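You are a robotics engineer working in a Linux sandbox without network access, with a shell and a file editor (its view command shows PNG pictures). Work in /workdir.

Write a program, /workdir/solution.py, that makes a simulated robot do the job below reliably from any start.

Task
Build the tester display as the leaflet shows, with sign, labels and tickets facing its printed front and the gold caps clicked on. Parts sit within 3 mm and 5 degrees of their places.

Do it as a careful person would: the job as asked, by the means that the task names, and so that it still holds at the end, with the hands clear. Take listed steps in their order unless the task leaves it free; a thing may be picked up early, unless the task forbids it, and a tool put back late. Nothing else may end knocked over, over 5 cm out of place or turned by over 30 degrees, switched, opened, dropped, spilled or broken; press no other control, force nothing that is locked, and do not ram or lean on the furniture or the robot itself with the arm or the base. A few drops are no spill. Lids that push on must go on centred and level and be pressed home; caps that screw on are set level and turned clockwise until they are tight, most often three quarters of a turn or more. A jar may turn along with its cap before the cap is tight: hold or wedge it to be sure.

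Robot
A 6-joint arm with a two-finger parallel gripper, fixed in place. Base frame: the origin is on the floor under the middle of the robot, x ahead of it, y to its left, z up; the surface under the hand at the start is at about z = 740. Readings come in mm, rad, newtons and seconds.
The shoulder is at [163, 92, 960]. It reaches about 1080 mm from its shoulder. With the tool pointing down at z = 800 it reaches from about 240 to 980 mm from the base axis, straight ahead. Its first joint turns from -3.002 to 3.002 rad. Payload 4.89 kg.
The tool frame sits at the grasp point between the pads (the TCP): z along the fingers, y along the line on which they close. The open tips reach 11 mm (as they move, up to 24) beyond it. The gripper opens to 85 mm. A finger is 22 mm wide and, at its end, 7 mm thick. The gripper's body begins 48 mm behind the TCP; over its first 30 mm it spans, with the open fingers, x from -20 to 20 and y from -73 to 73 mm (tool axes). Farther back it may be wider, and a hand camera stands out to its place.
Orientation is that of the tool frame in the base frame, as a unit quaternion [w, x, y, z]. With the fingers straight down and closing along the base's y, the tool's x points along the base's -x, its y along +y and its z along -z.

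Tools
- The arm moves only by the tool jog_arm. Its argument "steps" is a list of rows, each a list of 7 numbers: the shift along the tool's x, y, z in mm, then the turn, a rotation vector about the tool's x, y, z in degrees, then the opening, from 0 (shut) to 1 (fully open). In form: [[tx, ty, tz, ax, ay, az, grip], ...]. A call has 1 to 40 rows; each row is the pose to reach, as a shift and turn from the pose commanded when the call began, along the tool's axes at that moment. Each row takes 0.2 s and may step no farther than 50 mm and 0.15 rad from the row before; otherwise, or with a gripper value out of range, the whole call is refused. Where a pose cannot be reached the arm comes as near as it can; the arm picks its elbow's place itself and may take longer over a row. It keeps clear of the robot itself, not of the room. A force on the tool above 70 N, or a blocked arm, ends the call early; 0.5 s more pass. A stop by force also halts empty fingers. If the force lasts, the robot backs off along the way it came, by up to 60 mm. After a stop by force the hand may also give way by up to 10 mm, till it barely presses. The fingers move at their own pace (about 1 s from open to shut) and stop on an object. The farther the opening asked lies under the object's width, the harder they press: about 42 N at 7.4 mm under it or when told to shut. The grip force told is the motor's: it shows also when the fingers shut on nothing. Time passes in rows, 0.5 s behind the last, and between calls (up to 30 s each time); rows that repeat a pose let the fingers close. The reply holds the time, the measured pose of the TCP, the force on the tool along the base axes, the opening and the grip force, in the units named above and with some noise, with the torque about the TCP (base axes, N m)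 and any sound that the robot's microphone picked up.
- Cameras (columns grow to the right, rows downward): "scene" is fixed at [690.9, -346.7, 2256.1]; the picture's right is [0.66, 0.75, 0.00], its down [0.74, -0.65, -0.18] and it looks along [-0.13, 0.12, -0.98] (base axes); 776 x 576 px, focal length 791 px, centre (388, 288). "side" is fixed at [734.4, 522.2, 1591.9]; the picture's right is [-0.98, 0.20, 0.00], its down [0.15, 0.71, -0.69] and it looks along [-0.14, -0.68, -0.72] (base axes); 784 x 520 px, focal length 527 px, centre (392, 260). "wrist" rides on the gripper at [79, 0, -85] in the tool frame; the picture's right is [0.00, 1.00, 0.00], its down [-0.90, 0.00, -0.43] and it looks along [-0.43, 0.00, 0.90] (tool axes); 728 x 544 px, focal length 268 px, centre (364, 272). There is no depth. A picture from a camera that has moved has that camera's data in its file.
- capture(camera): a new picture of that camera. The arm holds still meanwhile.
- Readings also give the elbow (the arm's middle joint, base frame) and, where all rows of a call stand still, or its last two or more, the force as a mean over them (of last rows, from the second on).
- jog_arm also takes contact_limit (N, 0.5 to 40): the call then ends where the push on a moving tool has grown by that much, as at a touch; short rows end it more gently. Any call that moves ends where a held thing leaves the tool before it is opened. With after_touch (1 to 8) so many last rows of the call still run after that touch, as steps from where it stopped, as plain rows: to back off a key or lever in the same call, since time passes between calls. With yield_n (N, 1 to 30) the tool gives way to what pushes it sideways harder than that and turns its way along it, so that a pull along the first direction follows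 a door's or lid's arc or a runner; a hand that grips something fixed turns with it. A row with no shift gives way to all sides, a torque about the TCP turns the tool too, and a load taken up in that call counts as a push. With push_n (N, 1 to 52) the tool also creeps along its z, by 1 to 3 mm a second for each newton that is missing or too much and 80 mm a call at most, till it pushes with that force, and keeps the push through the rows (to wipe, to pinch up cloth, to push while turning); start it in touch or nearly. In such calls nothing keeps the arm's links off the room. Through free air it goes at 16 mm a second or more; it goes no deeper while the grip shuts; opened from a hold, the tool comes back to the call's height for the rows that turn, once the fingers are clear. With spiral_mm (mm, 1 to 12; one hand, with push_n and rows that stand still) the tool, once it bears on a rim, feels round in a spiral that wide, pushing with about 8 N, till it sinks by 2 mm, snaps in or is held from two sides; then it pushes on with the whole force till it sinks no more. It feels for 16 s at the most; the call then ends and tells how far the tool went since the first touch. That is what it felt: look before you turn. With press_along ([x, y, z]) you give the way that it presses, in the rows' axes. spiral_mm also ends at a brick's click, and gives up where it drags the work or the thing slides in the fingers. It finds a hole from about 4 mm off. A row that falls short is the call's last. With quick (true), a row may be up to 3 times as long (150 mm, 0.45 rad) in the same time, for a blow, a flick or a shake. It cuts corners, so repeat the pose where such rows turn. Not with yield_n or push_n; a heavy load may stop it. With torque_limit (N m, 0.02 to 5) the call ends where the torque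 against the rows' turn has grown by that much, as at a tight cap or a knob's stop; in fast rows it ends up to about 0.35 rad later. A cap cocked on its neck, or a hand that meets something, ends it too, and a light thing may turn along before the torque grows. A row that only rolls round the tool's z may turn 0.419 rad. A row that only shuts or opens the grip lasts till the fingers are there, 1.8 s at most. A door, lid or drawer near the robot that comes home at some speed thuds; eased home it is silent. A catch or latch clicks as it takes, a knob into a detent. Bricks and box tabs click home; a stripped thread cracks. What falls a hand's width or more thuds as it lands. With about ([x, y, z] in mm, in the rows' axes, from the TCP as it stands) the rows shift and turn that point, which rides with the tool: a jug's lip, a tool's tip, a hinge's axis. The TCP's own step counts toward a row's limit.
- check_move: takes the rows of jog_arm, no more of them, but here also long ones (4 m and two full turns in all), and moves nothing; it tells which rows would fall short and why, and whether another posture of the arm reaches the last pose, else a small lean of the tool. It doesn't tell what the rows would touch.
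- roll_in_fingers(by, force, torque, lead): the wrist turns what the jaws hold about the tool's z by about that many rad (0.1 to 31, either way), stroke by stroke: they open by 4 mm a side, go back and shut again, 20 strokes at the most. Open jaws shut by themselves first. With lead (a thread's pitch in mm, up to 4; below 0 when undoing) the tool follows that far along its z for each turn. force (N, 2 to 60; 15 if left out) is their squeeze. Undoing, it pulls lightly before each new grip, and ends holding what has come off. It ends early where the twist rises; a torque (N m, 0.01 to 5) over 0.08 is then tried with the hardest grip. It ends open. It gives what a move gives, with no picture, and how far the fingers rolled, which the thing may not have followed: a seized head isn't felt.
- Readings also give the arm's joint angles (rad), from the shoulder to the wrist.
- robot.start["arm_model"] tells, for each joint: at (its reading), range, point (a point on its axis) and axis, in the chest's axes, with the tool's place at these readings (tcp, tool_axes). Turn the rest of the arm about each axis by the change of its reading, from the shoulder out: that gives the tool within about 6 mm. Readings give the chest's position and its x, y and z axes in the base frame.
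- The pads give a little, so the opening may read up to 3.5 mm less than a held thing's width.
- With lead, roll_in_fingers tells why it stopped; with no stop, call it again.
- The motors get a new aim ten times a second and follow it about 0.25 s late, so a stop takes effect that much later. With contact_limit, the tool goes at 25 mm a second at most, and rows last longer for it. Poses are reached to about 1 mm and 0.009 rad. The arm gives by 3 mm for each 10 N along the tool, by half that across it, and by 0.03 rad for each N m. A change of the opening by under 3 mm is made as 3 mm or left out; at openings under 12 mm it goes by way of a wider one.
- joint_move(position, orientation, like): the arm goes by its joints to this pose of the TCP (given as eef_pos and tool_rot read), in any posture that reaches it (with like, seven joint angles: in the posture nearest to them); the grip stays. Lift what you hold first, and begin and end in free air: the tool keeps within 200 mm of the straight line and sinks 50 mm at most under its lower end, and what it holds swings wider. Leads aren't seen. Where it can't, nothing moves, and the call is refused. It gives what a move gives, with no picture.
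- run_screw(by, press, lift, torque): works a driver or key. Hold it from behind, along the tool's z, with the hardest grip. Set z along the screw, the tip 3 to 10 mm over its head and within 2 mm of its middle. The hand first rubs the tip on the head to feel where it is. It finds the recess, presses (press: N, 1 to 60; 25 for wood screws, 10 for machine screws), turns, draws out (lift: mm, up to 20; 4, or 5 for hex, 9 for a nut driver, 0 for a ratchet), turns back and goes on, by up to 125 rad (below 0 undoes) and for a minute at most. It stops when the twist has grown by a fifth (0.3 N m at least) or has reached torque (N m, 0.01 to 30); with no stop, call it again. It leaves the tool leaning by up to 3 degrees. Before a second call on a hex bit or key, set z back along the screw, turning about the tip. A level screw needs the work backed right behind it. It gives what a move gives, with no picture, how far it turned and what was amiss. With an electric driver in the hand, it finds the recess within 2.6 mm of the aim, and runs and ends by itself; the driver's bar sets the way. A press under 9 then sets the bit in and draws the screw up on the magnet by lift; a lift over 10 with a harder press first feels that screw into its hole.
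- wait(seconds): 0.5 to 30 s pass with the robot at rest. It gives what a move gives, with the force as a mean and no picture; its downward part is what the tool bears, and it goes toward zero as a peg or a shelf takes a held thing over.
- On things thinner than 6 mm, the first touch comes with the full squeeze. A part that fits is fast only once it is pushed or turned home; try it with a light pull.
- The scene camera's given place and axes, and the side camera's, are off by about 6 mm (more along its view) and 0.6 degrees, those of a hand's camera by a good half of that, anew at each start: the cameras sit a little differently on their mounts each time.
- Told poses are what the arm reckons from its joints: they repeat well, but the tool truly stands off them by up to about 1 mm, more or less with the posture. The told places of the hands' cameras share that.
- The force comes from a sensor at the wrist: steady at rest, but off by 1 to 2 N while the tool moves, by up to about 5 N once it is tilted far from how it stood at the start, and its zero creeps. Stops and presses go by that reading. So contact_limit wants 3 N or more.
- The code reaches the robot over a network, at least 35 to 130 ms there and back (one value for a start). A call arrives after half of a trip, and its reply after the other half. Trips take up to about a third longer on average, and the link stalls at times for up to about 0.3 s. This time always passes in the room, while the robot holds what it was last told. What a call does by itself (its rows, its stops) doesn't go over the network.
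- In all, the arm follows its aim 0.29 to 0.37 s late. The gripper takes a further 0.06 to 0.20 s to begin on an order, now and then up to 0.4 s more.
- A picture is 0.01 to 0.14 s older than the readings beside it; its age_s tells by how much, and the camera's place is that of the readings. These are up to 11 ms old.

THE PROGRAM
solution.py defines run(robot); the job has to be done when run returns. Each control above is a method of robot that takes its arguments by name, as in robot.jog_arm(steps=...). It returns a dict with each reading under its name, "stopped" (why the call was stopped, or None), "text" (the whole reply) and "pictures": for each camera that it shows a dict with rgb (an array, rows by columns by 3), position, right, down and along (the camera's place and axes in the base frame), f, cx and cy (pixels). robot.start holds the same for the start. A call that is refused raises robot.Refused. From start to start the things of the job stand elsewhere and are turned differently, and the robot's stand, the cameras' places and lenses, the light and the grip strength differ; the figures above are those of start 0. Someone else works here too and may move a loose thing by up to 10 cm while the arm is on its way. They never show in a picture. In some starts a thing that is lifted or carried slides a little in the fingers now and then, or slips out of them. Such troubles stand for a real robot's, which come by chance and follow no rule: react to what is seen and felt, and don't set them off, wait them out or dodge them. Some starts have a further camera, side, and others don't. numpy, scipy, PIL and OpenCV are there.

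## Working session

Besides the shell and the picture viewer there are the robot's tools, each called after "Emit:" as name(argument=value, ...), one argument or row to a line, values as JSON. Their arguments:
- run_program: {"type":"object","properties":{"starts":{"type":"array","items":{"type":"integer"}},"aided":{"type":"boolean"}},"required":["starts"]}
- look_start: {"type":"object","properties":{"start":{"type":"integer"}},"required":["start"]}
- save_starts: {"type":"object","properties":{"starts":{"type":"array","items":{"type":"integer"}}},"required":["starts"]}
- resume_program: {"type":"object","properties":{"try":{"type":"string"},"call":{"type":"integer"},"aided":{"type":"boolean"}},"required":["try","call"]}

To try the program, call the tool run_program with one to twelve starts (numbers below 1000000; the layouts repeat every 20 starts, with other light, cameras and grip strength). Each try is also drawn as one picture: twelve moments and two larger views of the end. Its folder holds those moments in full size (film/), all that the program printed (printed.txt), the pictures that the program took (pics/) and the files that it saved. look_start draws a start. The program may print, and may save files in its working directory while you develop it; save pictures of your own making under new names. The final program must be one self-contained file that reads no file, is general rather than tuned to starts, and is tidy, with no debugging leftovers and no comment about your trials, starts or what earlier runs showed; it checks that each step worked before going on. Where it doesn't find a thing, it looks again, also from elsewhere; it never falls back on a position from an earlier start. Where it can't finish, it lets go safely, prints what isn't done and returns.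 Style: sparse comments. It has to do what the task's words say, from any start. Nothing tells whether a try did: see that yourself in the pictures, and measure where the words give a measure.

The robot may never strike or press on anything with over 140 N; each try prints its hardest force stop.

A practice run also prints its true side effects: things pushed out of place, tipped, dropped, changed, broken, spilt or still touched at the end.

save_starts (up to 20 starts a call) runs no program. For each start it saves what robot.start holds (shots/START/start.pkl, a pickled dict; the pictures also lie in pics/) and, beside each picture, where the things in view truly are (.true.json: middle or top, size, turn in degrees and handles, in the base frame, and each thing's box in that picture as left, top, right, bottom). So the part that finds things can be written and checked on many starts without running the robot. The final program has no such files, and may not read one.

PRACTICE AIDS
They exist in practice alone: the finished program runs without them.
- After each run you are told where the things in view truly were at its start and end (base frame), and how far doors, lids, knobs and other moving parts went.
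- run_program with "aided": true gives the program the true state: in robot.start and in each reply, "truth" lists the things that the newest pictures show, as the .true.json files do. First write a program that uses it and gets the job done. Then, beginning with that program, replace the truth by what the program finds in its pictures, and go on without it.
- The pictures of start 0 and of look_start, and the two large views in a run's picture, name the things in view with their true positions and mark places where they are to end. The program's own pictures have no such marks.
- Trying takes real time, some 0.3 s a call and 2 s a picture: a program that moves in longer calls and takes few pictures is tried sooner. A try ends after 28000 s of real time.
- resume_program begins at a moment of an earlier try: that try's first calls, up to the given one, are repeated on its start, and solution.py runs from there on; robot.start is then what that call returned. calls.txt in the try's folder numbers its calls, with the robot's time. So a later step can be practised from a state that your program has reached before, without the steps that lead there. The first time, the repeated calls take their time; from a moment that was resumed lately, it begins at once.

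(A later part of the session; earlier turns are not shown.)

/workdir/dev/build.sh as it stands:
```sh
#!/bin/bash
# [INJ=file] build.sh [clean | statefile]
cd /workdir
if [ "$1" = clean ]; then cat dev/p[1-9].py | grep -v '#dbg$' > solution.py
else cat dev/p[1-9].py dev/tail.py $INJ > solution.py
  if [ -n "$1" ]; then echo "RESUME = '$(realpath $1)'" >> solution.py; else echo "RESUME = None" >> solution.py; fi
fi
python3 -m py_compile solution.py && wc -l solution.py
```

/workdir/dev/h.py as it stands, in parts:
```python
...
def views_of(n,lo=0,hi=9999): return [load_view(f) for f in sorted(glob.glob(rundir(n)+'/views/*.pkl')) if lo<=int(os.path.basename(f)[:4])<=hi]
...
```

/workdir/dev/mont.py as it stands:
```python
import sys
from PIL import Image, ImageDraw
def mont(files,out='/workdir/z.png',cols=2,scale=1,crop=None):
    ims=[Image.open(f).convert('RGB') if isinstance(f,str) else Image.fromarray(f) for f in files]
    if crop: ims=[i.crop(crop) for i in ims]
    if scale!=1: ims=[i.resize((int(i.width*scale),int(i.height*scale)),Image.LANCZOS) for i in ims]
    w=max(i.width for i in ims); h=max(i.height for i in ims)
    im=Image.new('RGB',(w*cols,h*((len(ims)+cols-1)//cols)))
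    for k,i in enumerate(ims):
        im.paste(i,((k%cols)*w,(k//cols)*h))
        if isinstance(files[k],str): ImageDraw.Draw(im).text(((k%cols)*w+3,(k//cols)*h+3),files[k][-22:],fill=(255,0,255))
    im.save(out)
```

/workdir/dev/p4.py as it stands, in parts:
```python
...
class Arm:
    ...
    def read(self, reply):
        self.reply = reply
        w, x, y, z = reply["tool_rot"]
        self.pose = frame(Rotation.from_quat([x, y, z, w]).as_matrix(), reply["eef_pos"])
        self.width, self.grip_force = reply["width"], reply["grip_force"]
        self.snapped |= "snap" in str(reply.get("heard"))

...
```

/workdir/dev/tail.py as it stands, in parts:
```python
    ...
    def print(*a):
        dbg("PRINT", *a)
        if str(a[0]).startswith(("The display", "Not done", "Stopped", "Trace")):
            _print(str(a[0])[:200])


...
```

Emit:
run_program(
  starts=[500,501,502,503,504,505,506,507,508,509,510,511],
  aided=true,
)

```text
start 500: the program ran to its end; ended at 1439 s after 779 calls; force stops 0; side effects: none; picture: runs/056_start500/film.png
truly, at the start (base frame, mm): shelf support middle [786.0, 143.0, 796.0], turned -135.0 degrees; grooved post middle [853.0, 75.0, 862.0], turned -135.0 degrees; shelf support middle [744.0, 100.0, 796.0], turned -135.0 degrees; grooved post middle [811.0, 33.0, 862.0], turned -135.0 degrees; display shelf middle [491.0, -184.0, 758.0], turned -134.0 degrees; header sign middle [873.0, -78.0, 797.0], turned -135.0 degrees; pink tester middle [418.0, -522.0, 793.0], turned -127.0 degrees; teal tester middle [510.0, -430.0, 793.0], turned -147.0 degrees; orange tester middle [373.0, -568.0, 793.0], turned -120.0 degrees; purple tester middle [464.0, -476.0, 793.0], turned -141.0 degrees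; green cream pot middle [299.0, -414.0, 767.0], turned 32.0 degrees; green name ticket middle [267.0, -327.0, 767.0], turned -135.0 degrees; blue cream pot middle [444.0, -594.0, 762.0], turned 81.0 degrees; blue name ticket middle [213.0, -380.0, 767.0], turned -135.0 degrees; brown cream pot middle [359.0, -474.0, 767.0], turned 76.0 degrees; brown name ticket middle [320.0, -274.0, 767.0], turned -135.0 degrees
truly, at the end (base frame, mm): shelf support middle [716.0, -178.0, 800.0], turned -135.0 degrees; grooved post middle [591.0, -373.0, 866.0], turned 44.0 degrees; shelf support middle [549.0, -345.0, 800.0], turned -135.0 degrees; grooved post middle [744.0, -221.0, 866.0], turned -135.0 degrees; display shelf middle [632.0, -262.0, 832.0], turned -135.0 degrees; header sign middle [668.0, -297.0, 951.0], turned -135.0 degrees; pink tester middle [690.0, -205.0, 873.0], turned -135.0 degrees; teal tester middle [652.0, -243.0, 873.0], turned -136.0 degrees; orange tester middle [614.0, -281.0, 873.0], turned -136.0 degrees; purple tester middle [575.0, -320.0, 873.0], turned -136.0 degrees; green cream pot middle [656.0, -150.0, 785.0], turned -135.0 degrees; green name ticket middle [630.0, -124.0, 781.0], turned -134.0 degrees; blue cream pot middle [611.0, -195.0, 785.0], turned -136.0 degrees; blue name ticket middle [585.0, -169.0, 781.0], turned -134.0 degrees; brown cream pot middle [565.0, -240.0, 785.0], turned -135.0 degrees; brown name ticket middle [540.0, -214.0, 781.0], turned -134.0 degrees
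The display is built.

start 501: the program ran to its end; ended at 1613 s after 787 calls; force stops 0; side effects: none; picture: runs/056_start501/film.png
truly, at the start (base frame, mm): shelf support middle [822.0, 107.0, 796.0], turned -135.0 degrees; grooved post middle [889.0, 40.0, 862.0], turned -135.0 degrees; shelf support middle [779.0, 65.0, 796.0], turned -135.0 degrees; grooved post middle [846.0, -2.0, 862.0], turned -135.0 degrees; display shelf middle [532.0, -161.0, 758.0], turned -134.0 degrees; header sign middle [908.0, -113.0, 797.0], turned -135.0 degrees; pink tester middle [454.0, -557.0, 793.0], turned -127.0 degrees; teal tester middle [527.0, -466.0, 793.0], turned -61.0 degrees; orange tester middle [408.0, -603.0, 793.0], turned -120.0 degrees; purple tester middle [500.0, -511.0, 793.0], turned -141.0 degrees; green cream pot middle [389.0, -499.0, 767.0], turned -149.0 degrees; green name ticket middle [302.0, -363.0, 767.0], turned -135.0 degrees; blue cream pot middle [551.0, -555.0, 763.0], turned 62.0 degrees; blue name ticket middle [249.0, -416.0, 767.0], turned -135.0 degrees; brown cream pot middle [447.0, -420.0, 767.0], turned -64.0 degrees; brown name ticket middle [355.0, -310.0, 767.0], turned -135.0 degrees
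truly, at the end (base frame, mm): shelf support middle [751.0, -214.0, 800.0], turned -135.0 degrees; grooved post middle [779.0, -257.0, 866.0], turned -135.0 degrees; shelf support middle [584.0, -380.0, 800.0], turned -135.0 degrees; grooved post middle [627.0, -408.0, 866.0], turned 45.0 degrees; display shelf middle [667.0, -297.0, 832.0], turned -135.0 degrees; header sign middle [703.0, -332.0, 951.0], turned -135.0 degrees; pink tester middle [724.0, -240.0, 873.0], turned -135.0 degrees; teal tester middle [686.0, -279.0, 873.0], turned -136.0 degrees; orange tester middle [648.0, -317.0, 873.0], turned -135.0 degrees; purple tester middle [610.0, -355.0, 873.0], turned -135.0 degrees; green cream pot middle [691.0, -185.0, 785.0], turned -135.0 degrees; green name ticket middle [665.0, -159.0, 781.0], turned -134.0 degrees; blue cream pot middle [646.0, -230.0, 785.0], turned -135.0 degrees; blue name ticket middle [620.0, -205.0, 781.0], turned -134.0 degrees; brown cream pot middle [600.0, -275.0, 785.0], turned -135.0 degrees; brown name ticket middle [575.0, -250.0, 781.0], turned -134.0 degrees
The display is built.

start 502: the program ran to its end; ended at 1419 s after 706 calls; force stops 0; side effects: none; picture: runs/056_start502/film.png
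truly, at the start (base frame, mm): shelf support middle [786.0, 72.0, 796.0], turned -135.0 degrees; grooved post middle [853.0, 5.0, 862.0], turned -135.0 degrees; shelf support middle [744.0, 30.0, 796.0], turned -135.0 degrees; grooved post middle [811.0, -38.0, 862.0], turned -135.0 degrees; display shelf middle [455.0, -230.0, 758.0], turned 31.0 degrees; header sign middle [873.0, -149.0, 797.0], turned -135.0 degrees; pink tester middle [428.0, -610.0, 793.0], turned -83.0 degrees; teal tester middle [519.0, -518.0, 793.0], turned -37.0 degrees; orange tester middle [373.0, -639.0, 793.0], turned -120.0 degrees; purple tester middle [464.0, -547.0, 793.0], turned -141.0 degrees; green cream pot middle [327.0, -550.0, 767.0], turned -128.0 degrees; green name ticket middle [266.0, -398.0, 767.0], turned -135.0 degrees; blue cream pot middle [436.0, -441.0, 767.0], turned -131.0 degrees; blue name ticket middle [213.0, -451.0, 767.0], turned -135.0 degrees; brown cream pot middle [284.0, -478.0, 767.0], turned 180.0 degrees; brown name ticket middle [320.0, -345.0, 767.0], turned -135.0 degrees
truly, at the end (base frame, mm): shelf support middle [716.0, -249.0, 800.0], turned -135.0 degrees; grooved post middle [743.0, -292.0, 866.0], turned -135.0 degrees; shelf support middle [548.0, -416.0, 800.0], turned 45.0 degrees; grooved post middle [592.0, -444.0, 866.0], turned 46.0 degrees; display shelf middle [632.0, -333.0, 832.0], turned 45.0 degrees; header sign middle [667.0, -368.0, 951.0], turned -135.0 degrees; pink tester middle [689.0, -276.0, 873.0], turned -136.0 degrees; teal tester middle [651.0, -313.0, 873.0], turned -134.0 degrees; orange tester middle [614.0, -352.0, 873.0], turned -134.0 degrees; purple tester middle [576.0, -390.0, 873.0], turned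 -135.0 degrees; green cream pot middle [655.0, -221.0, 785.0], turned -135.0 degrees; green name ticket middle [630.0, -195.0, 781.0], turned -134.0 degrees; blue cream pot middle [611.0, -266.0, 785.0], turned -134.0 degrees; blue name ticket middle [584.0, -240.0, 781.0], turned -134.0 degrees; brown cream pot middle [566.0, -311.0, 785.0], turned -135.0 degrees; brown name ticket middle [540.0, -285.0, 781.0], turned -134.0 degrees
The display is built.

start 503: the program ran to its end; ended at 1679 s after 845 calls; force stops 0; side effects: none; picture: runs/056_start503/film.png
truly, at the start (base frame, mm): shelf support middle [786.0, 72.0, 796.0], turned -135.0 degrees; grooved post middle [853.0, 5.0, 862.0], turned -135.0 degrees; shelf support middle [744.0, 30.0, 796.0], turned -135.0 degrees; grooved post middle [811.0, -37.0, 862.0], turned -135.0 degrees; display shelf middle [518.0, -218.0, 758.0], turned -137.0 degrees; header sign middle [873.0, -149.0, 797.0], turned -135.0 degrees; pink tester middle [419.0, -593.0, 793.0], turned -127.0 degrees; teal tester middle [522.0, -515.0, 793.0], turned 70.0 degrees; orange tester middle [373.0, -639.0, 793.0], turned -120.0 degrees; purple tester middle [465.0, -547.0, 793.0], turned -141.0 degrees; green cream pot middle [327.0, -550.0, 767.0], turned -128.0 degrees; green name ticket middle [267.0, -398.0, 767.0], turned -135.0 degrees; blue cream pot middle [370.0, -366.0, 767.0], turned 128.0 degrees; blue name ticket middle [214.0, -451.0, 767.0], turned -135.0 degrees; brown cream pot middle [408.0, -513.0, 767.0], turned 145.0 degrees; brown name ticket middle [320.0, -345.0, 767.0], turned -135.0 degrees
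truly, at the end (base frame, mm): shelf support middle [716.0, -249.0, 800.0], turned -135.0 degrees; grooved post middle [744.0, -292.0, 866.0], turned -135.0 degrees; shelf support middle [549.0, -416.0, 800.0], turned -135.0 degrees; grooved post middle [591.0, -444.0, 866.0], turned 45.0 degrees; display shelf middle [633.0, -332.0, 832.0], turned -135.0 degrees; header sign middle [667.0, -367.0, 951.0], turned -135.0 degrees; pink tester middle [690.0, -276.0, 873.0], turned -136.0 degrees; teal tester middle [653.0, -314.0, 873.0], turned -134.0 degrees; orange tester middle [614.0, -352.0, 873.0], turned -134.0 degrees; purple tester middle [576.0, -390.0, 873.0], turned -135.0 degrees; green cream pot middle [656.0, -220.0, 785.0], turned -136.0 degrees; green name ticket middle [630.0, -195.0, 781.0], turned -134.0 degrees; blue cream pot middle [612.0, -266.0, 785.0], turned -135.0 degrees; blue name ticket middle [585.0, -240.0, 781.0], turned -134.0 degrees; brown cream pot middle [566.0, -311.0, 785.0], turned -135.0 degrees; brown name ticket middle [540.0, -285.0, 781.0], turned -134.0 degrees
The display is built.

start 504: the program ran to its end; ended at 1291 s after 370 calls; force stops 0; side effects: none; picture: runs/056_start504/film.png
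truly, at the start (base frame, mm): shelf support middle [892.0, -34.0, 796.0], turned -135.0 degrees; grooved post middle [960.0, -101.0, 862.0], turned -135.0 degrees; shelf support middle [850.0, -76.0, 796.0], turned -135.0 degrees; grooved post middle [917.0, -144.0, 862.0], turned -135.0 degrees; display shelf middle [622.0, -285.0, 758.0], turned -129.0 degrees; header sign middle [979.0, -255.0, 797.0], turned -135.0 degrees; pink tester middle [525.0, -699.0, 793.0], turned -127.0 degrees; teal tester middle [600.0, -607.0, 793.0], turned -101.0 degrees; orange tester middle [479.0, -745.0, 793.0], turned -120.0 degrees; purple tester middle [571.0, -653.0, 793.0], turned -141.0 degrees; green cream pot middle [433.0, -656.0, 767.0], turned -128.0 degrees; green name ticket middle [373.0, -504.0, 767.0], turned -135.0 degrees; blue cream pot middle [665.0, -651.0, 763.0], turned -78.0 degrees; blue name ticket middle [320.0, -557.0, 767.0], turned -135.0 degrees; brown cream pot middle [489.0, -600.0, 767.0], turned -129.0 degrees; brown name ticket middle [426.0, -451.0, 767.0], turned -135.0 degrees
truly, at the end (base frame, mm): shelf support middle [892.0, -34.0, 796.0], turned -135.0 degrees; grooved post middle [850.0, -397.0, 866.0], turned -135.0 degrees; shelf support middle [850.0, -76.0, 796.0], turned -135.0 degrees; grooved post middle [697.0, -550.0, 866.0], turned 45.0 degrees; display shelf middle [622.0, -285.0, 758.0], turned -129.0 degrees; header sign middle [978.0, -207.0, 761.0], turned -136.0 degrees; pink tester middle [525.0, -699.0, 793.0], turned -127.0 degrees; teal tester middle [600.0, -607.0, 793.0], turned -101.0 degrees; orange tester middle [479.0, -745.0, 793.0], turned -120.0 degrees; purple tester middle [571.0, -653.0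, 793.0], turned -141.0 degrees; green cream pot middle [433.0, -656.0, 767.0], turned -128.0 degrees; green name ticket middle [373.0, -504.0, 767.0], turned -135.0 degrees; blue cream pot middle [665.0, -651.0, 763.0], turned -78.0 degrees; blue name ticket middle [320.0, -557.0, 767.0], turned -135.0 degrees; brown cream pot middle [489.0, -600.0, 767.0], turned -129.0 degrees; brown name ticket middle [426.0, -451.0, 767.0], turned -135.0 degrees
~~~^^
  File "solution.py", line 1304, in obstacles
    sign, solids = self.part_of(SIGN), self.room() + self.racks() + self.things(*but)
                   ~~~~~~~~~~~~^^^^^^
  File "solution.py", line 1261, in part_of
    return next(part for part in self.parts if part.kind is kind)
StopIteration

start 505: the program ran to its end; ended at 1214 s after 670 calls; force stops 0; side effects: none; picture: runs/056_start505/film.png
truly, at the start (base frame, mm): shelf support middle [822.0, -34.0, 796.0], turned -135.0 degrees; grooved post middle [889.0, -101.0, 862.0], turned -135.0 degrees; shelf support middle [779.0, -76.0, 796.0], turned -135.0 degrees; grooved post middle [846.0, -144.0, 862.0], turned -135.0 degrees; display shelf middle [532.0, -303.0, 758.0], turned -133.0 degrees; header sign middle [908.0, -255.0, 797.0], turned -135.0 degrees; pink tester middle [454.0, -699.0, 793.0], turned -127.0 degrees; teal tester middle [558.0, -617.0, 793.0], turned -64.0 degrees; orange tester middle [408.0, -745.0, 793.0], turned -120.0 degrees; purple tester middle [500.0, -653.0, 793.0], turned -141.0 degrees; green cream pot middle [362.0, -656.0, 767.0], turned -128.0 degrees; green name ticket middle [302.0, -504.0, 767.0], turned -135.0 degrees; blue cream pot middle [434.0, -501.0, 767.0], turned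 -141.0 degrees; blue name ticket middle [249.0, -557.0, 767.0], turned -135.0 degrees; brown cream pot middle [429.0, -623.0, 767.0], turned -85.0 degrees; brown name ticket middle [355.0, -451.0, 767.0], turned -135.0 degrees
truly, at the end (base frame, mm): shelf support middle [751.0, -355.0, 800.0], turned -135.0 degrees; grooved post middle [779.0, -398.0, 866.0], turned -135.0 degrees; shelf support middle [584.0, -522.0, 800.0], turned -135.0 degrees; grooved post middle [627.0, -550.0, 866.0], turned 44.0 degrees; display shelf middle [668.0, -439.0, 832.0], turned -135.0 degrees; header sign middle [703.0, -474.0, 951.0], turned -135.0 degrees; pink tester middle [725.0, -381.0, 873.0], turned -136.0 degrees; teal tester middle [688.0, -420.0, 873.0], turned -134.0 degrees; orange tester middle [650.0, -458.0, 873.0], turned -134.0 degrees; purple tester middle [611.0, -497.0, 873.0], turned -135.0 degrees; green cream pot middle [692.0, -327.0, 785.0], turned -136.0 degrees; green name ticket middle [666.0, -300.0, 781.0], turned -134.0 degrees; blue cream pot middle [646.0, -372.0, 785.0], turned -135.0 degrees; blue name ticket middle [620.0, -345.0, 781.0], turned -134.0 degrees; brown cream pot middle [601.0, -417.0, 785.0], turned -135.0 degrees; brown name ticket middle [575.0, -391.0, 781.0], turned -134.0 degrees
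The display is built.

start 506: the program ran to its end; ended at 1973 s after 981 calls; force stops 0; side effects: none; picture: runs/056_start506/film.png
truly, at the start (base frame, mm): shelf support middle [963.0, 107.0, 796.0], turned -135.0 degrees; grooved post middle [1030.0, 40.0, 862.0], turned -135.0 degrees; shelf support middle [921.0, 65.0, 796.0], turned -135.0 degrees; grooved post middle [988.0, -2.0, 862.0], turned -135.0 degrees; display shelf middle [673.0, -161.0, 758.0], turned -133.0 degrees; header sign middle [1050.0, -113.0, 797.0], turned -135.0 degrees; pink tester middle [595.0, -557.0, 793.0], turned -127.0 degrees; teal tester middle [710.0, -467.0, 793.0], turned 153.0 degrees; orange tester middle [549.0, -603.0, 793.0], turned -120.0 degrees; purple tester middle [641.0, -511.0, 793.0], turned -141.0 degrees; green cream pot middle [517.0, -535.0, 767.0], turned 131.0 degrees; green name ticket middle [443.0, -363.0, 767.0], turned -135.0 degrees; blue cream pot middle [590.0, -349.0, 767.0], turned 9.0 degrees; blue name ticket middle [390.0, -416.0, 767.0], turned -135.0 degrees; brown cream pot middle [498.0, -438.0, 767.0], turned 47.0 degrees; brown name ticket middle [496.0, -310.0, 767.0], turned -135.0 degrees
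truly, at the end (base frame, mm): shelf support middle [892.0, -213.0, 800.0], turned -135.0 degrees; grooved post middle [768.0, -408.0, 866.0], turned 45.0 degrees; shelf support middle [725.0, -380.0, 800.0], turned -135.0 degrees; grooved post middle [920.0, -256.0, 866.0], turned -135.0 degrees; display shelf middle [810.0, -297.0, 832.0], turned -135.0 degrees; header sign middle [844.0, -332.0, 951.0], turned -135.0 degrees; pink tester middle [866.0, -239.0, 873.0], turned -134.0 degrees; teal tester middle [829.0, -278.0, 873.0], turned -135.0 degrees; orange tester middle [791.0, -316.0, 873.0], turned -135.0 degrees; purple tester middle [753.0, -354.0, 873.0], turned -136.0 degrees; green cream pot middle [833.0, -185.0, 785.0], turned -136.0 degrees; green name ticket middle [807.0, -159.0, 781.0], turned -134.0 degrees; blue cream pot middle [788.0, -230.0, 785.0], turned -135.0 degrees; blue name ticket middle [762.0, -204.0, 781.0], turned -135.0 degrees; brown cream pot middle [743.0, -275.0, 785.0], turned -135.0 degrees; brown name ticket middle [716.0, -249.0, 781.0], turned -134.0 degrees
The display is built.

start 507: the program ran to its end; ended at 1519 s after 801 calls; force stops 0; side effects: none; picture: runs/056_start507/film.png
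truly, at the start (base frame, mm): shelf support middle [822.0, 107.0, 796.0], turned -135.0 degrees; grooved post middle [889.0, 40.0, 862.0], turned -135.0 degrees; shelf support middle [779.0, 65.0, 796.0], turned -135.0 degrees; grooved post middle [846.0, -2.0, 862.0], turned -135.0 degrees; display shelf middle [467.0, -172.0, 758.0], turned -129.0 degrees; header sign middle [908.0, -113.0, 797.0], turned -135.0 degrees; pink tester middle [454.0, -557.0, 793.0], turned -127.0 degrees; teal tester middle [525.0, -468.0, 793.0], turned 140.0 degrees; orange tester middle [408.0, -603.0, 793.0], turned -120.0 degrees; purple tester middle [500.0, -511.0, 793.0], turned -141.0 degrees; green cream pot middle [399.0, -501.0, 767.0], turned 81.0 degrees; green name ticket middle [302.0, -363.0, 767.0], turned -135.0 degrees; blue cream pot middle [486.0, -426.0, 767.0], turned -67.0 degrees; blue name ticket middle [249.0, -416.0, 767.0], turned -135.0 degrees; brown cream pot middle [339.0, -422.0, 767.0], turned -93.0 degrees; brown name ticket middle [355.0, -310.0, 767.0], turned -135.0 degrees
truly, at the end (base frame, mm): shelf support middle [751.0, -213.0, 800.0], turned -135.0 degrees; grooved post middle [627.0, -408.0, 866.0], turned 45.0 degrees; shelf support middle [584.0, -381.0, 800.0], turned 45.0 degrees; grooved post middle [779.0, -256.0, 866.0], turned -134.0 degrees; display shelf middle [668.0, -297.0, 832.0], turned -135.0 degrees; header sign middle [704.0, -332.0, 951.0], turned -135.0 degrees; pink tester middle [725.0, -239.0, 873.0], turned -133.0 degrees; teal tester middle [688.0, -279.0, 873.0], turned -133.0 degrees; orange tester middle [649.0, -317.0, 873.0], turned -136.0 degrees; purple tester middle [611.0, -356.0, 873.0],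 turned -136.0 degrees; green cream pot middle [692.0, -185.0, 785.0], turned -135.0 degrees; green name ticket middle [666.0, -159.0, 781.0], turned -134.0 degrees; blue cream pot middle [647.0, -231.0, 785.0], turned -135.0 degrees; blue name ticket middle [621.0, -204.0, 781.0], turned -134.0 degrees; brown cream pot middle [600.0, -276.0, 785.0], turned -135.0 degrees; brown name ticket middle [575.0, -249.0, 781.0], turned -134.0 degrees
The display is built.

start 508: the program ran to its end; ended at 2095 s after 996 calls; force stops 0; side effects: none; picture: runs/056_start508/film.png
truly, at the start (base frame, mm): shelf support middle [963.0, 107.0, 796.0], turned -135.0 degrees; grooved post middle [1030.0, 40.0, 862.0], turned -135.0 degrees; shelf support middle [921.0, 65.0, 796.0], turned -135.0 degrees; grooved post middle [988.0, -2.0, 862.0], turned -135.0 degrees; display shelf middle [661.0, -190.0, 758.0], turned -144.0 degrees; header sign middle [1049.0, -114.0, 797.0], turned -135.0 degrees; pink tester middle [595.0, -557.0, 793.0], turned -127.0 degrees; teal tester middle [687.0, -465.0, 793.0], turned -147.0 degrees; orange tester middle [534.0, -602.0, 793.0], turned -154.0 degrees; purple tester middle [641.0, -511.0, 793.0], turned -141.0 degrees; green cream pot middle [470.0, -424.0, 767.0], turned -124.0 degrees; green name ticket middle [443.0, -363.0, 767.0], turned -135.0 degrees; blue cream pot middle [410.0, -478.0, 767.0], turned -104.0 degrees; blue name ticket middle [390.0, -416.0, 767.0], turned -135.0 degrees; brown cream pot middle [579.0, -421.0, 767.0], turned -33.0 degrees; brown name ticket middle [496.0, -310.0, 767.0], turned -135.0 degrees
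truly, at the end (base frame, mm): shelf support middle [892.0, -213.0, 800.0], turned -135.0 degrees; grooved post middle [768.0, -408.0, 866.0], turned 45.0 degrees; shelf support middle [726.0, -381.0, 800.0], turned 45.0 degrees; grooved post middle [920.0, -257.0, 866.0], turned -135.0 degrees; display shelf middle [810.0, -297.0, 832.0], turned -135.0 degrees; header sign middle [844.0, -332.0, 951.0], turned -135.0 degrees; pink tester middle [867.0, -239.0, 873.0], turned -136.0 degrees; teal tester middle [829.0, -278.0, 873.0], turned -136.0 degrees; orange tester middle [791.0, -317.0, 873.0], turned -134.0 degrees; purple tester middle [753.0, -355.0, 873.0], turned -135.0 degrees; green cream pot middle [833.0, -184.0, 785.0], turned -136.0 degrees; green name ticket middle [807.0, -159.0, 781.0], turned -134.0 degrees; blue cream pot middle [788.0, -230.0, 785.0], turned -135.0 degrees; blue name ticket middle [762.0, -204.0, 781.0], turned -134.0 degrees; brown cream pot middle [742.0, -275.0, 785.0], turned -136.0 degrees; brown name ticket middle [716.0, -250.0, 781.0], turned -134.0 degrees
The display is built.

start 509: the program ran to its end; ended at 2115 s after 978 calls; force stops 0; side effects: none; picture: runs/056_start509/film.png
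truly, at the start (base frame, mm): shelf support middle [963.0, 107.0, 796.0], turned -135.0 degrees; grooved post middle [1030.0, 40.0, 862.0], turned -135.0 degrees; shelf support middle [921.0, 65.0, 796.0], turned -135.0 degrees; grooved post middle [988.0, -2.0, 862.0], turned -135.0 degrees; display shelf middle [706.0, -152.0, 758.0], turned 53.0 degrees; header sign middle [1050.0, -113.0, 797.0], turned -135.0 degrees; pink tester middle [579.0, -547.0, 793.0], turned 122.0 degrees; teal tester middle [687.0, -465.0, 793.0], turned -147.0 degrees; orange tester middle [549.0, -603.0, 793.0], turned -120.0 degrees; purple tester middle [641.0, -511.0, 793.0], turned -141.0 degrees; green cream pot middle [471.0, -420.0, 767.0], turned 153.0 degrees; green name ticket middle [443.0, -363.0, 767.0], turned -135.0 degrees; blue cream pot middle [600.0, -368.0, 767.0], turned -45.0 degrees; blue name ticket middle [390.0, -416.0, 767.0], turned -135.0 degrees; brown cream pot middle [582.0, -446.0, 767.0], turned 178.0 degrees; brown name ticket middle [496.0, -310.0, 767.0], turned -135.0 degrees
truly, at the end (base frame, mm): shelf support middle [727.0, -379.0, 800.0], turned 46.0 degrees; grooved post middle [770.0, -407.0, 866.0], turned 46.0 degrees; shelf support middle [891.0, -210.0, 800.0], turned -134.0 degrees; grooved post middle [919.0, -252.0, 866.0], turned -135.0 degrees; display shelf middle [809.0, -295.0, 832.0], turned 46.0 degrees; header sign middle [844.0, -329.0, 951.0], turned -134.0 degrees; pink tester middle [865.0, -237.0, 873.0], turned -134.0 degrees; teal tester middle [828.0, -276.0, 873.0], turned -135.0 degrees; orange tester middle [791.0, -315.0, 873.0], turned -134.0 degrees; purple tester middle [753.0, -353.0, 873.0],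 turned -134.0 degrees; green cream pot middle [831.0, -182.0, 785.0], turned -135.0 degrees; green name ticket middle [804.0, -157.0, 781.0], turned -133.0 degrees; blue cream pot middle [786.0, -228.0, 785.0], turned -134.0 degrees; blue name ticket middle [760.0, -202.0, 781.0], turned -133.0 degrees; brown cream pot middle [742.0, -274.0, 785.0], turned -134.0 degrees; brown name ticket middle [715.0, -248.0, 781.0], turned -133.0 degrees
The display is built.

start 510: the program ran to its end; ended at 1705 s after 899 calls; force stops 0; side effects: none; picture: runs/056_start510/film.png
truly, at the start (base frame, mm): shelf support middle [857.0, 72.0, 796.0], turned -135.0 degrees; grooved post middle [924.0, 5.0, 862.0], turned -135.0 degrees; shelf support middle [815.0, 30.0, 796.0], turned -135.0 degrees; grooved post middle [882.0, -37.0, 862.0], turned -135.0 degrees; display shelf middle [567.0, -197.0, 758.0], turned -133.0 degrees; header sign middle [943.0, -149.0, 797.0], turned -135.0 degrees; pink tester middle [489.0, -593.0, 793.0], turned -127.0 degrees; teal tester middle [581.0, -501.0, 793.0], turned -147.0 degrees; orange tester middle [450.0, -634.0, 793.0], turned 47.0 degrees; purple tester middle [530.0, -555.0, 793.0], turned -105.0 degrees; green cream pot middle [397.0, -550.0, 767.0], turned -128.0 degrees; green name ticket middle [337.0, -398.0, 767.0], turned -135.0 degrees; blue cream pot middle [430.0, -366.0, 767.0], turned 20.0 degrees; blue name ticket middle [284.0, -451.0, 767.0], turned -135.0 degrees; brown cream pot middle [373.0, -466.0, 767.0], turned -139.0 degrees; brown name ticket middle [390.0, -345.0, 767.0], turned -135.0 degrees
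truly, at the end (base frame, mm): shelf support middle [787.0, -249.0, 800.0], turned -135.0 degrees; grooved post middle [814.0, -292.0, 866.0], turned -135.0 degrees; shelf support middle [619.0, -416.0, 800.0], turned -135.0 degrees; grooved post middle [662.0, -444.0, 866.0], turned 45.0 degrees; display shelf middle [703.0, -332.0, 832.0], turned -135.0 degrees; header sign middle [738.0, -368.0, 951.0], turned -135.0 degrees; pink tester middle [760.0, -275.0, 873.0], turned -134.0 degrees; teal tester middle [723.0, -313.0, 873.0], turned -136.0 degrees; orange tester middle [684.0, -351.0, 873.0], turned -134.0 degrees; purple tester middle [646.0, -389.0, 873.0], turned -137.0 degrees; green cream pot middle [727.0, -220.0, 785.0], turned -136.0 degrees; green name ticket middle [701.0, -194.0, 781.0], turned -135.0 degrees; blue cream pot middle [682.0, -265.0, 785.0], turned -135.0 degrees; blue name ticket middle [655.0, -240.0, 781.0], turned -134.0 degrees; brown cream pot middle [637.0, -311.0, 785.0], turned -135.0 degrees; brown name ticket middle [611.0, -285.0, 781.0], turned -134.0 degrees
The display is built.

start 511: the program ran to its end; ended at 455 s after 132 calls; force stops 0; side effects: display sign is still touched; picture: runs/056_start511/film.png
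truly, at the start (base frame, mm): shelf support middle [786.0, 72.0, 796.0], turned -135.0 degrees; grooved post middle [853.0, 5.0, 862.0], turned -135.0 degrees; shelf support middle [744.0, 30.0, 796.0], turned -135.0 degrees; grooved post middle [811.0, -37.0, 862.0], turned -135.0 degrees; display shelf middle [520.0, -173.0, 758.0], turned 47.0 degrees; header sign middle [873.0, -149.0, 797.0], turned -135.0 degrees; pink tester middle [419.0, -593.0, 793.0], turned -127.0 degrees; teal tester middle [511.0, -501.0, 793.0], turned -147.0 degrees; orange tester middle [373.0, -639.0, 793.0], turned -120.0 degrees; purple tester middle [478.0, -542.0, 793.0], turned 120.0 degrees; green cream pot middle [354.0, -572.0, 767.0], turned -10.0 degrees; green name ticket middle [267.0, -398.0, 767.0], turned -135.0 degrees; blue cream pot middle [436.0, -441.0, 767.0], turned -131.0 degrees; blue name ticket middle [214.0, -451.0, 767.0], turned -135.0 degrees; brown cream pot middle [264.0, -476.0, 767.0], turned 35.0 degrees; brown name ticket middle [320.0, -345.0, 767.0], turned -135.0 degrees
truly, at the end (base frame, mm): shelf support middle [786.0, 72.0, 796.0], turned -135.0 degrees; grooved post middle [592.0, -444.0, 866.0], turned 45.0 degrees; shelf support middle [744.0, 30.0, 796.0], turned -135.0 degrees; grooved post middle [744.0, -292.0, 866.0], turned -135.0 degrees; display shelf middle [520.0, -173.0, 758.0], turned 47.0 degrees; header sign middle [882.0, -188.0, 793.0], turned -135.0 degrees; pink tester middle [419.0, -593.0, 793.0], turned -127.0 degrees; teal tester middle [511.0, -501.0, 793.0], turned -147.0 degrees; orange tester middle [373.0, -639.0, 793.0], turned -120.0 degrees; purple tester middle [478.0, -542.0, 793.0], turned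 120.0 degrees; green cream pot middle [354.0, -572.0, 767.0], turned -10.0 degrees; green name ticket middle [267.0, -398.0, 767.0], turned -135.0 degrees; blue cream pot middle [436.0, -441.0, 767.0], turned -131.0 degrees; blue name ticket middle [214.0, -451.0, 767.0], turned -135.0 degrees; brown cream pot middle [264.0, -476.0, 767.0], turned 35.0 degrees; brown name ticket middle [320.0, -345.0, 767.0], turned -135.0 degrees
^^^^^
  File "solution.py", line 1304, in obstacles
    sign, solids = self.part_of(SIGN), self.room() + self.racks() + self.things(*but)
                   ~~~~~~~~~~~~^^^^^^
  File "solution.py", line 1261, in part_of
    return next(part for part in self.parts if part.kind is kind)
StopIteration
```

```bash
cd /workdir; export OMP_NUM_THREADS=1 OPENBLAS_NUM_THREADS=1; dev/build.sh clean; for s in 511 504; do echo == $s; awk '{n=substr($2,2)+0} n>=88' runs/056_start$s/dbg.txt | grep -E "^1" | grep -vE "again|PRINT|hover|blobs|located" | cut -c1-170 | head -42; done
```

```text
2437 solution.py
== 511
1 #112 t=287 c=114 searched sign [-284.16  148.9    13.51] 116.56 0.89
1 #113 t=311 c=115 no plan sign 1
1 #113 t=311 c=117 plan sign width 58 slants 26.57 0.00 yaw -0.00 goal None [ 62.   9.  27. -69.  69. -69.] 25.30
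1 #113 t=311 c=119 plan sign width 3 slants 45.00 0.00 yaw 90.00 goal 0 [-6. 56. 26.  0.  0. -0.] 19.71
1 #124 t=333 c=120 gripped 58.10 [1.60 0.80 3.30] [ 0.62 -0.5  -0.21  0.11 -0.05  0.19]
1 #125 t=335 c=136 TROUBLE there is no free way for the hand
1 #126 t=353 c=138 plan sign width 58 slants 26.57 0.05 yaw -0.00 goal None [ 62.   9.  27. -69.  69. -69.] 16.31
1 #126 t=353 c=155 TROUBLE there is no free way for the hand
1 #127 t=374 c=156 plan sign width 58 slants 26.57 0.05 yaw -0.00 goal None [ 62.   9.  27. -69.  69. -69.] 16.31
1 #127 t=374 c=173 TROUBLE there is no free way for the hand
1 #128 t=393 c=174 plan sign width 58 slants 26.57 0.05 yaw -0.00 goal None [ 62.   9.  27. -69.  69. -69.] 16.31
1 #128 t=393 c=192 TROUBLE there is no free way for the hand
1 #129 t=414 c=194 plan sign width 58 slants 26.57 0.05 yaw -0.00 goal None [ 62.   9.  27. -69.  69. -69.] 16.31
1 #129 t=414 c=211 TROUBLE there is no free way for the hand
1 #130 t=434 c=213 plan sign width 58 slants 26.57 0.05 yaw -0.00 goal None [ 62.   9.  27. -69.  69. -69.] 16.31
1 #130 t=434 c=228 TROUBLE there is no free way for the hand
1 #130 t=434 c=228 GAVE UP the sign can't be put in its place
1 #132 t=455 c=228 Traceback (most recent call last):
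== 504
1 #88 t=220 c=78 INJECTED sign [-286.53  129.39  116.92  168.66   -1.36  -52.91]
1 #88 t=220 c=78 TROUBLE a move stopped (injected drop)
1 #115 t=306 c=132 searched sign [-295.69  104.53   15.02] 78.67 0.77
1 #116 t=332 c=132 no plan sign 1
1 #116 t=332 c=135 plan sign width 58 slants 26.30 22.50 yaw 0.00 goal None [-74.   6.  27. -69. -69.  69.] 25.21
1 #116 t=332 c=137 plan sign width 3 slants 45.00 0.00 yaw -90.00 goal 0 [-6. 53. 26.  0. -0.  0.] 18.46
1 #124 t=361 c=138 gripped 48.00 [1.70 1.00 1.50] [-0.   -0.31  0.17 -0.33  0.12 -0.27]
1 #126 t=363 c=138 TROUBLE the fingers missed the sign
1 #152 t=439 c=191 searched sign [-296.14  100.87   14.4 ] 72.66 0.99
1 #153 t=465 c=192 no plan sign 1
1 #153 t=465 c=194 no plan sign 11
1 #155 t=484 c=200 nudge [-176.05   90.89    1.  ] [-25.91   2.15  -0.  ] False 0.00
1 #169 t=516 c=226 searched sign [-318.35   96.72   13.4 ] 73.90 1.00
1 #170 t=543 c=227 no plan sign 1
1 #170 t=543 c=228 no plan sign 11
1 #172 t=560 c=233 nudge [-198.26   86.74    1.  ] [-25.91   2.15  -0.  ] False 0.00
1 #186 t=592 c=258 searched sign [-339.06   93.7    12.82] 75.05 0.92
1 #187 t=618 c=259 no plan sign 1
1 #187 t=618 c=261 no plan sign 11
1 #188 t=621 c=263 TROUBLE the hand can't get at the sign
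1 #214 t=700 c=310 searched sign [-339.26   94.26   13.95] 79.46 0.77
1 #215 t=723 c=311 no plan sign 1
1 #215 t=723 c=313 plan sign width 58 slants 10.54 0.00 yaw -0.00 goal None [ 62.   7.  27. -69.  69. -69.] 24.15
1 #215 t=723 c=315 plan sign width 3 slants 45.00 0.00 yaw 90.00 goal 0 [-6. 53. 26.  0.  0.  0.] 18.46
1 #225 t=742 c=315 gripped 48.40 [0.40 -0.70 2.90] [-0.29 -0.55 -1.12  0.02  0.19 -0.04]
1 #227 t=744 c=315 TROUBLE the fingers missed the sign
1 #253 t=819 c=367 searched sign [-339.38   92.19   12.68] 75.54 0.99
1 #254 t=844 c=368 no plan sign 1
1 #254 t=844 c=370 no plan sign 11
1 #255 t=849 c=373 TROUBLE the hand can't get at the sign
1 #281 t=930 c=420 searched sign [-339.21   92.11   12.8 ] 75.60 0.96
1 #282 t=952 c=421 no plan sign 1
1 #282 t=952 c=422 no plan sign 11
1 #283 t=956 c=425 TROUBLE the hand can't get at the sign
1 #309 t=1035 c=472 searched sign [-339.38   92.11   12.95] 75.32 0.97
1 #310 t=1058 c=473 no plan sign 1
1 #310 t=1058 c=475 no plan sign 11
1 #311 t=1063 c=478 TROUBLE the hand can't get at the sign
1 #337 t=1144 c=526 searched sign [-339.17   92.02   12.49] 75.73 0.98
1 #338 t=1167 c=527 no plan sign 1
1 #338 t=1167 c=528 no plan sign 11
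1 #339 t=1171 c=531 TROUBLE the hand can't get at the sign
```

```bash
cd /workdir; export OMP_NUM_THREADS=1 OPENBLAS_NUM_THREADS=1; sed -n 1,60p dev/h.py | cut -c1-200; python3 - <<E
exec(open('dev/h.py').read())
ims=[]
for r,lo,hi in (('056/511',100,112),('056/504',103,115),('056/504',326,337)):
    V=views_of(r,lo,hi); print([v.n for v in V])
    ims.append(np.hstack([cv2.resize(np.clip(v.rgb*1.2,0,255).astype(np.uint8)[130:480,130:600],None,fx=1,fy=1) for v in V[-5:-2]]))
cv2.imwrite('/tmp/a.png',np.vstack(ims)[...,::-1])
E
```

```text
"""offline harness: exec(open('dev/h.py').read())"""
import sys,glob,pickle,os,json,time
sys.path.insert(0,'/workdir/dev')
from mont import mont
exec(''.join(open(f).read() for f in sorted(glob.glob('/workdir/dev/p[1-9].py')))+open('/workdir/dev/tail.py').read())
LEVEL=1
def dbg(*a,level=1):
    if level<=LEVEL: print(' '.join(_fmt(x) for x in a))
def dbg_view(v): pass
def dbg_state(*a,**k): pass
def rundir(n):
    n,_,s=str(n).partition('/'); return glob.glob(f'/workdir/runs/{int(n):03d}_'+(f'start{s}' if s else '*'))[0]
def load_view(f):
    d=pickle.load(open(f,'rb')); v=View.__new__(View); v.__dict__.update(d); v.rgb=np.float32(v.rgb)
    v.blockers=[Solid(-h,h,r,p) for h,r,p in d['blockers']]; v.n=int(os.path.basename(f)[:4]); return v
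def views_of(n,lo=0,hi=9999): return [load_view(f) for f in sorted(glob.glob(rundir(n)+'/views/*.pkl')) if lo<=int(os.path.basename(f)[:4])<=hi]
def view_at(n,k): return load_view(rundir(n)+f'/views/{k:04d}.pkl')
class _R: pass
def bench_of(n,name='survey',k=0):
    d=pickle.load(open(sorted(glob.glob(rundir(n)+f'/states/*{name}*.pkl'))[k],'rb')); r=_R(); r.start=d['start']; r.Refused=KeyError
    b=globals().get('Builder',Bench)(r); _load(b,d); b.P={p.name:p for p in b.parts}; return b
def u8(v): return np.clip(v.rgb,0,255).astype(np.uint8)
def overlay(v,shape,pose,size=70,s=3,**h):
    t=Trace(v,shape,pose,1,**h); H,W=v.rgb.shape[:2]
    if size:
        c=np.median(t.pixels,0).astype(int) if len(t.pixels) else np.array([364,272]); c=np.clip(c,size,[W-size,H-size]); o=c-size
        a=u8(v)[o[1]:o[1]+2*size,o[0]:o[0]+2*size]
    else: a=u8(v); o=np.zeros(2)
    a=cv2.resize(a,None,fx=s,fy=s,interpolation=cv2.INTER_CUBIC)
    for p in ((t.pixels-o+.5)*s-.5).round().astype(int): cv2.circle(a,tuple(map(int,p)),0 if size else 1,(255,0,0),-1)
    return a
def truth0(s):
    out={}
    for f in glob.glob(f'/workdir/shots/{s%20}/pics/*.true.json'):
        for t in json.load(open(f))['things']: out[(t['name'],tuple(t['centre']))]=t
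    return list(out.values())

TN={POST:'grooved post',SIGN:'header sign',SUPPORT:'shelf support',SHELF:'display shelf'}
def tname(p): return TN.get(p.kind) or {TESTER:p.colour+' tester',POT:p.colour+' cream pot',TICKET:p.colour+' name ticket'}.get(p.kind)
def compare(b,T):
    out=[]
    for p in b.parts:
        if p.pose is None: out.append(p.name+' MISSING'); continue
        c=[t for t in T if t['name']==tname(p)]
        if not c: continue
        m=apply(p.pose,(0,0,c[0]['size'][2]/2)); t=min(c,key=lambda t:norm(m-t['centre']))
        e=m-t['centre']; y=wrap(heading(p.pose)-t['yaw'],180 if len(p.kind.spins)==2 else 360)
        out.append(f"{p.name} {norm(e[:2]):.1f}/{e[2]:.1f}/{y:.0f}"+('!!' if norm(e)>2 or abs(y)>3 else ''))
    return '; '.join(out)
[100, 102, 104, 106, 108, 110, 112]
[103, 105, 107, 109, 111, 113, 115]
[327, 329, 331, 333, 335, 337]
```

View /tmp/a.png

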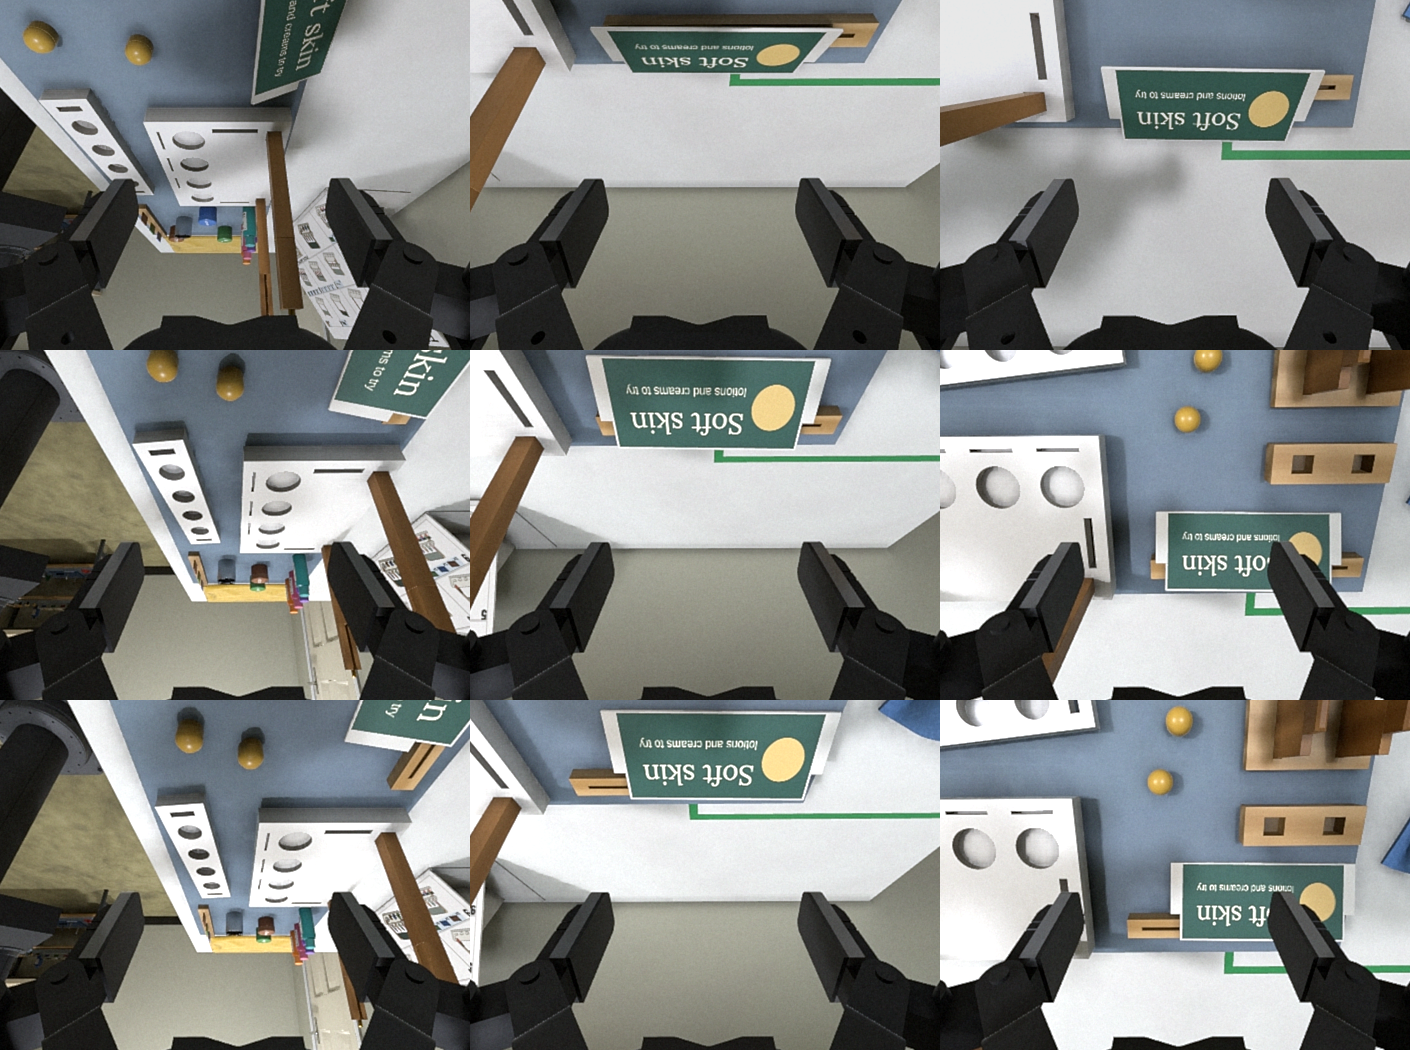

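```bash
cd /workdir; grep -n -B1 -A14 "^SIGN\b\|^def sign_\|^class Kind\|^class Part" dev/p2.py | cut -c1-150 | head -120
```

```text
63-@dataclass(eq=False)
64:class Kind:
65-    shape: Shape
66-    core: np.ndarray            # points well inside it, to find it by its colour
67-    widths: dict                # tool yaw in its frame: width between the pads
68-    grips: list                 # x and height of the grip's middle, and how far the tips go beyond
69-    margins: tuple = (14, 12)   # how much wider the fingers open to take it and to leave it
70-    rack: tuple = None          # width, depth and height of its share of the rack that it comes in
71-    squeeze: float = 10         # how far under its width the fingers are sent
72-    spins: tuple = (0,)         # the turns in which it fits its place
73-    leans: tuple = (0, 10, -10, 15, 20, -20, 25, -25, 30, -30, 35, -35, 40, -40)
74-    pinches: tuple = ()         # frames and widths at which to take it when it has fallen
75-    twins: tuple = ((0, 0),)    # flips and turns after which it looks much the same
76-    prints: tuple = ()          # other colours than its own, and the solids within which it has them
77-    plain: float = 0.65         # the share of its outline that a good view bears out at least
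78-    search: tuple = (1, 1)      # how widely to feel for its hole, along its x and y
--
113-            twins=tuple(itertools.product((0, 180), (0, 180, 90, -90))))
114:SIGN = Kind(Shape([block(206, 3, 0, 58), block(184, 3, 58, 88)],
115-                  [prism([(a, 0, z) for a, z in stepped(205.6, 58, 183.6, 88)], (0, 1.5, 0)),
116-                   loop([(-90, -1.5, 2), (90, -1.5, 2), (90, -1.5, 86), (-90, -1.5, 86)],
117-                        (0, -1, 0), None)]),
118-            spots([-84, -36, 0, 40, 84], [0], [20, 76]), {90: 3, -90: 3},
119-            [(x, 70, 15) for x in (0, 15, -15, 25, -25, 35, -35)], (18, 14), rack=(236, 36, 17),
120-            pinches=[end_to_end(29, 58, x) for x in (96, -96, 99, -99)],
121-            twins=FOUR_WAYS, prints=[("white", block(220, 9, -9, 99)), ("sign", block(180, 2.5, 2, 86, y=-2)),
122-                                     ("gold", drum(21, 0.7, 4).at(shift(-61, 0, 44) @ turn(x=90)))])
123-CAP = Kind(Shape([drum(12.4, 0, 12)], [circle(12.4, 0, face=-UP), circle(12.4, 12, face=0 * UP),
124-                                       circle(3.3, 0, hole=True, face=-UP, count=12)], dome=(10.9, 12.5)),
125-           spots([-6, 0, 6], [-6, 0, 6], [11]), all_round(24.8), [(0, 8, 6), (0, 9, 3.5), (0, 10, 2.5)],
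126-           spins=ANY_WAY, leans=(0, 10, -10, 20, -20, 30, -30), twins=END_FOR_END,
127-           pinches=[(shift(z=10), all_round(24.8)), end_to_end(11.7, 23.4)])
128-SUPPORT = Kind(Shape([block(8, 58, 0, SHOULDER), block(8, 28, SHOULDER, 84)],
--
171-@dataclass(eq=False)
172:class Part:
173-    """A part, its place on the base, how deep it sinks in there, and the parts that take it."""
174-    name: str
175-    kind: Kind
176-    colour: str
177-    place: np.ndarray
178-    depth: float
179-    hosts: tuple = ()
180-    pose: np.ndarray = None     # None while it isn't known where it is
181-    home: np.ndarray = None     # where it stood in its rack
182-    last_seen: np.ndarray = None
183-    misses: tuple = ()          # tool poses in which the fingers failed to get it
184-    doubted: bool = False
185-    done: bool = False
186-    clicked: bool = False
```

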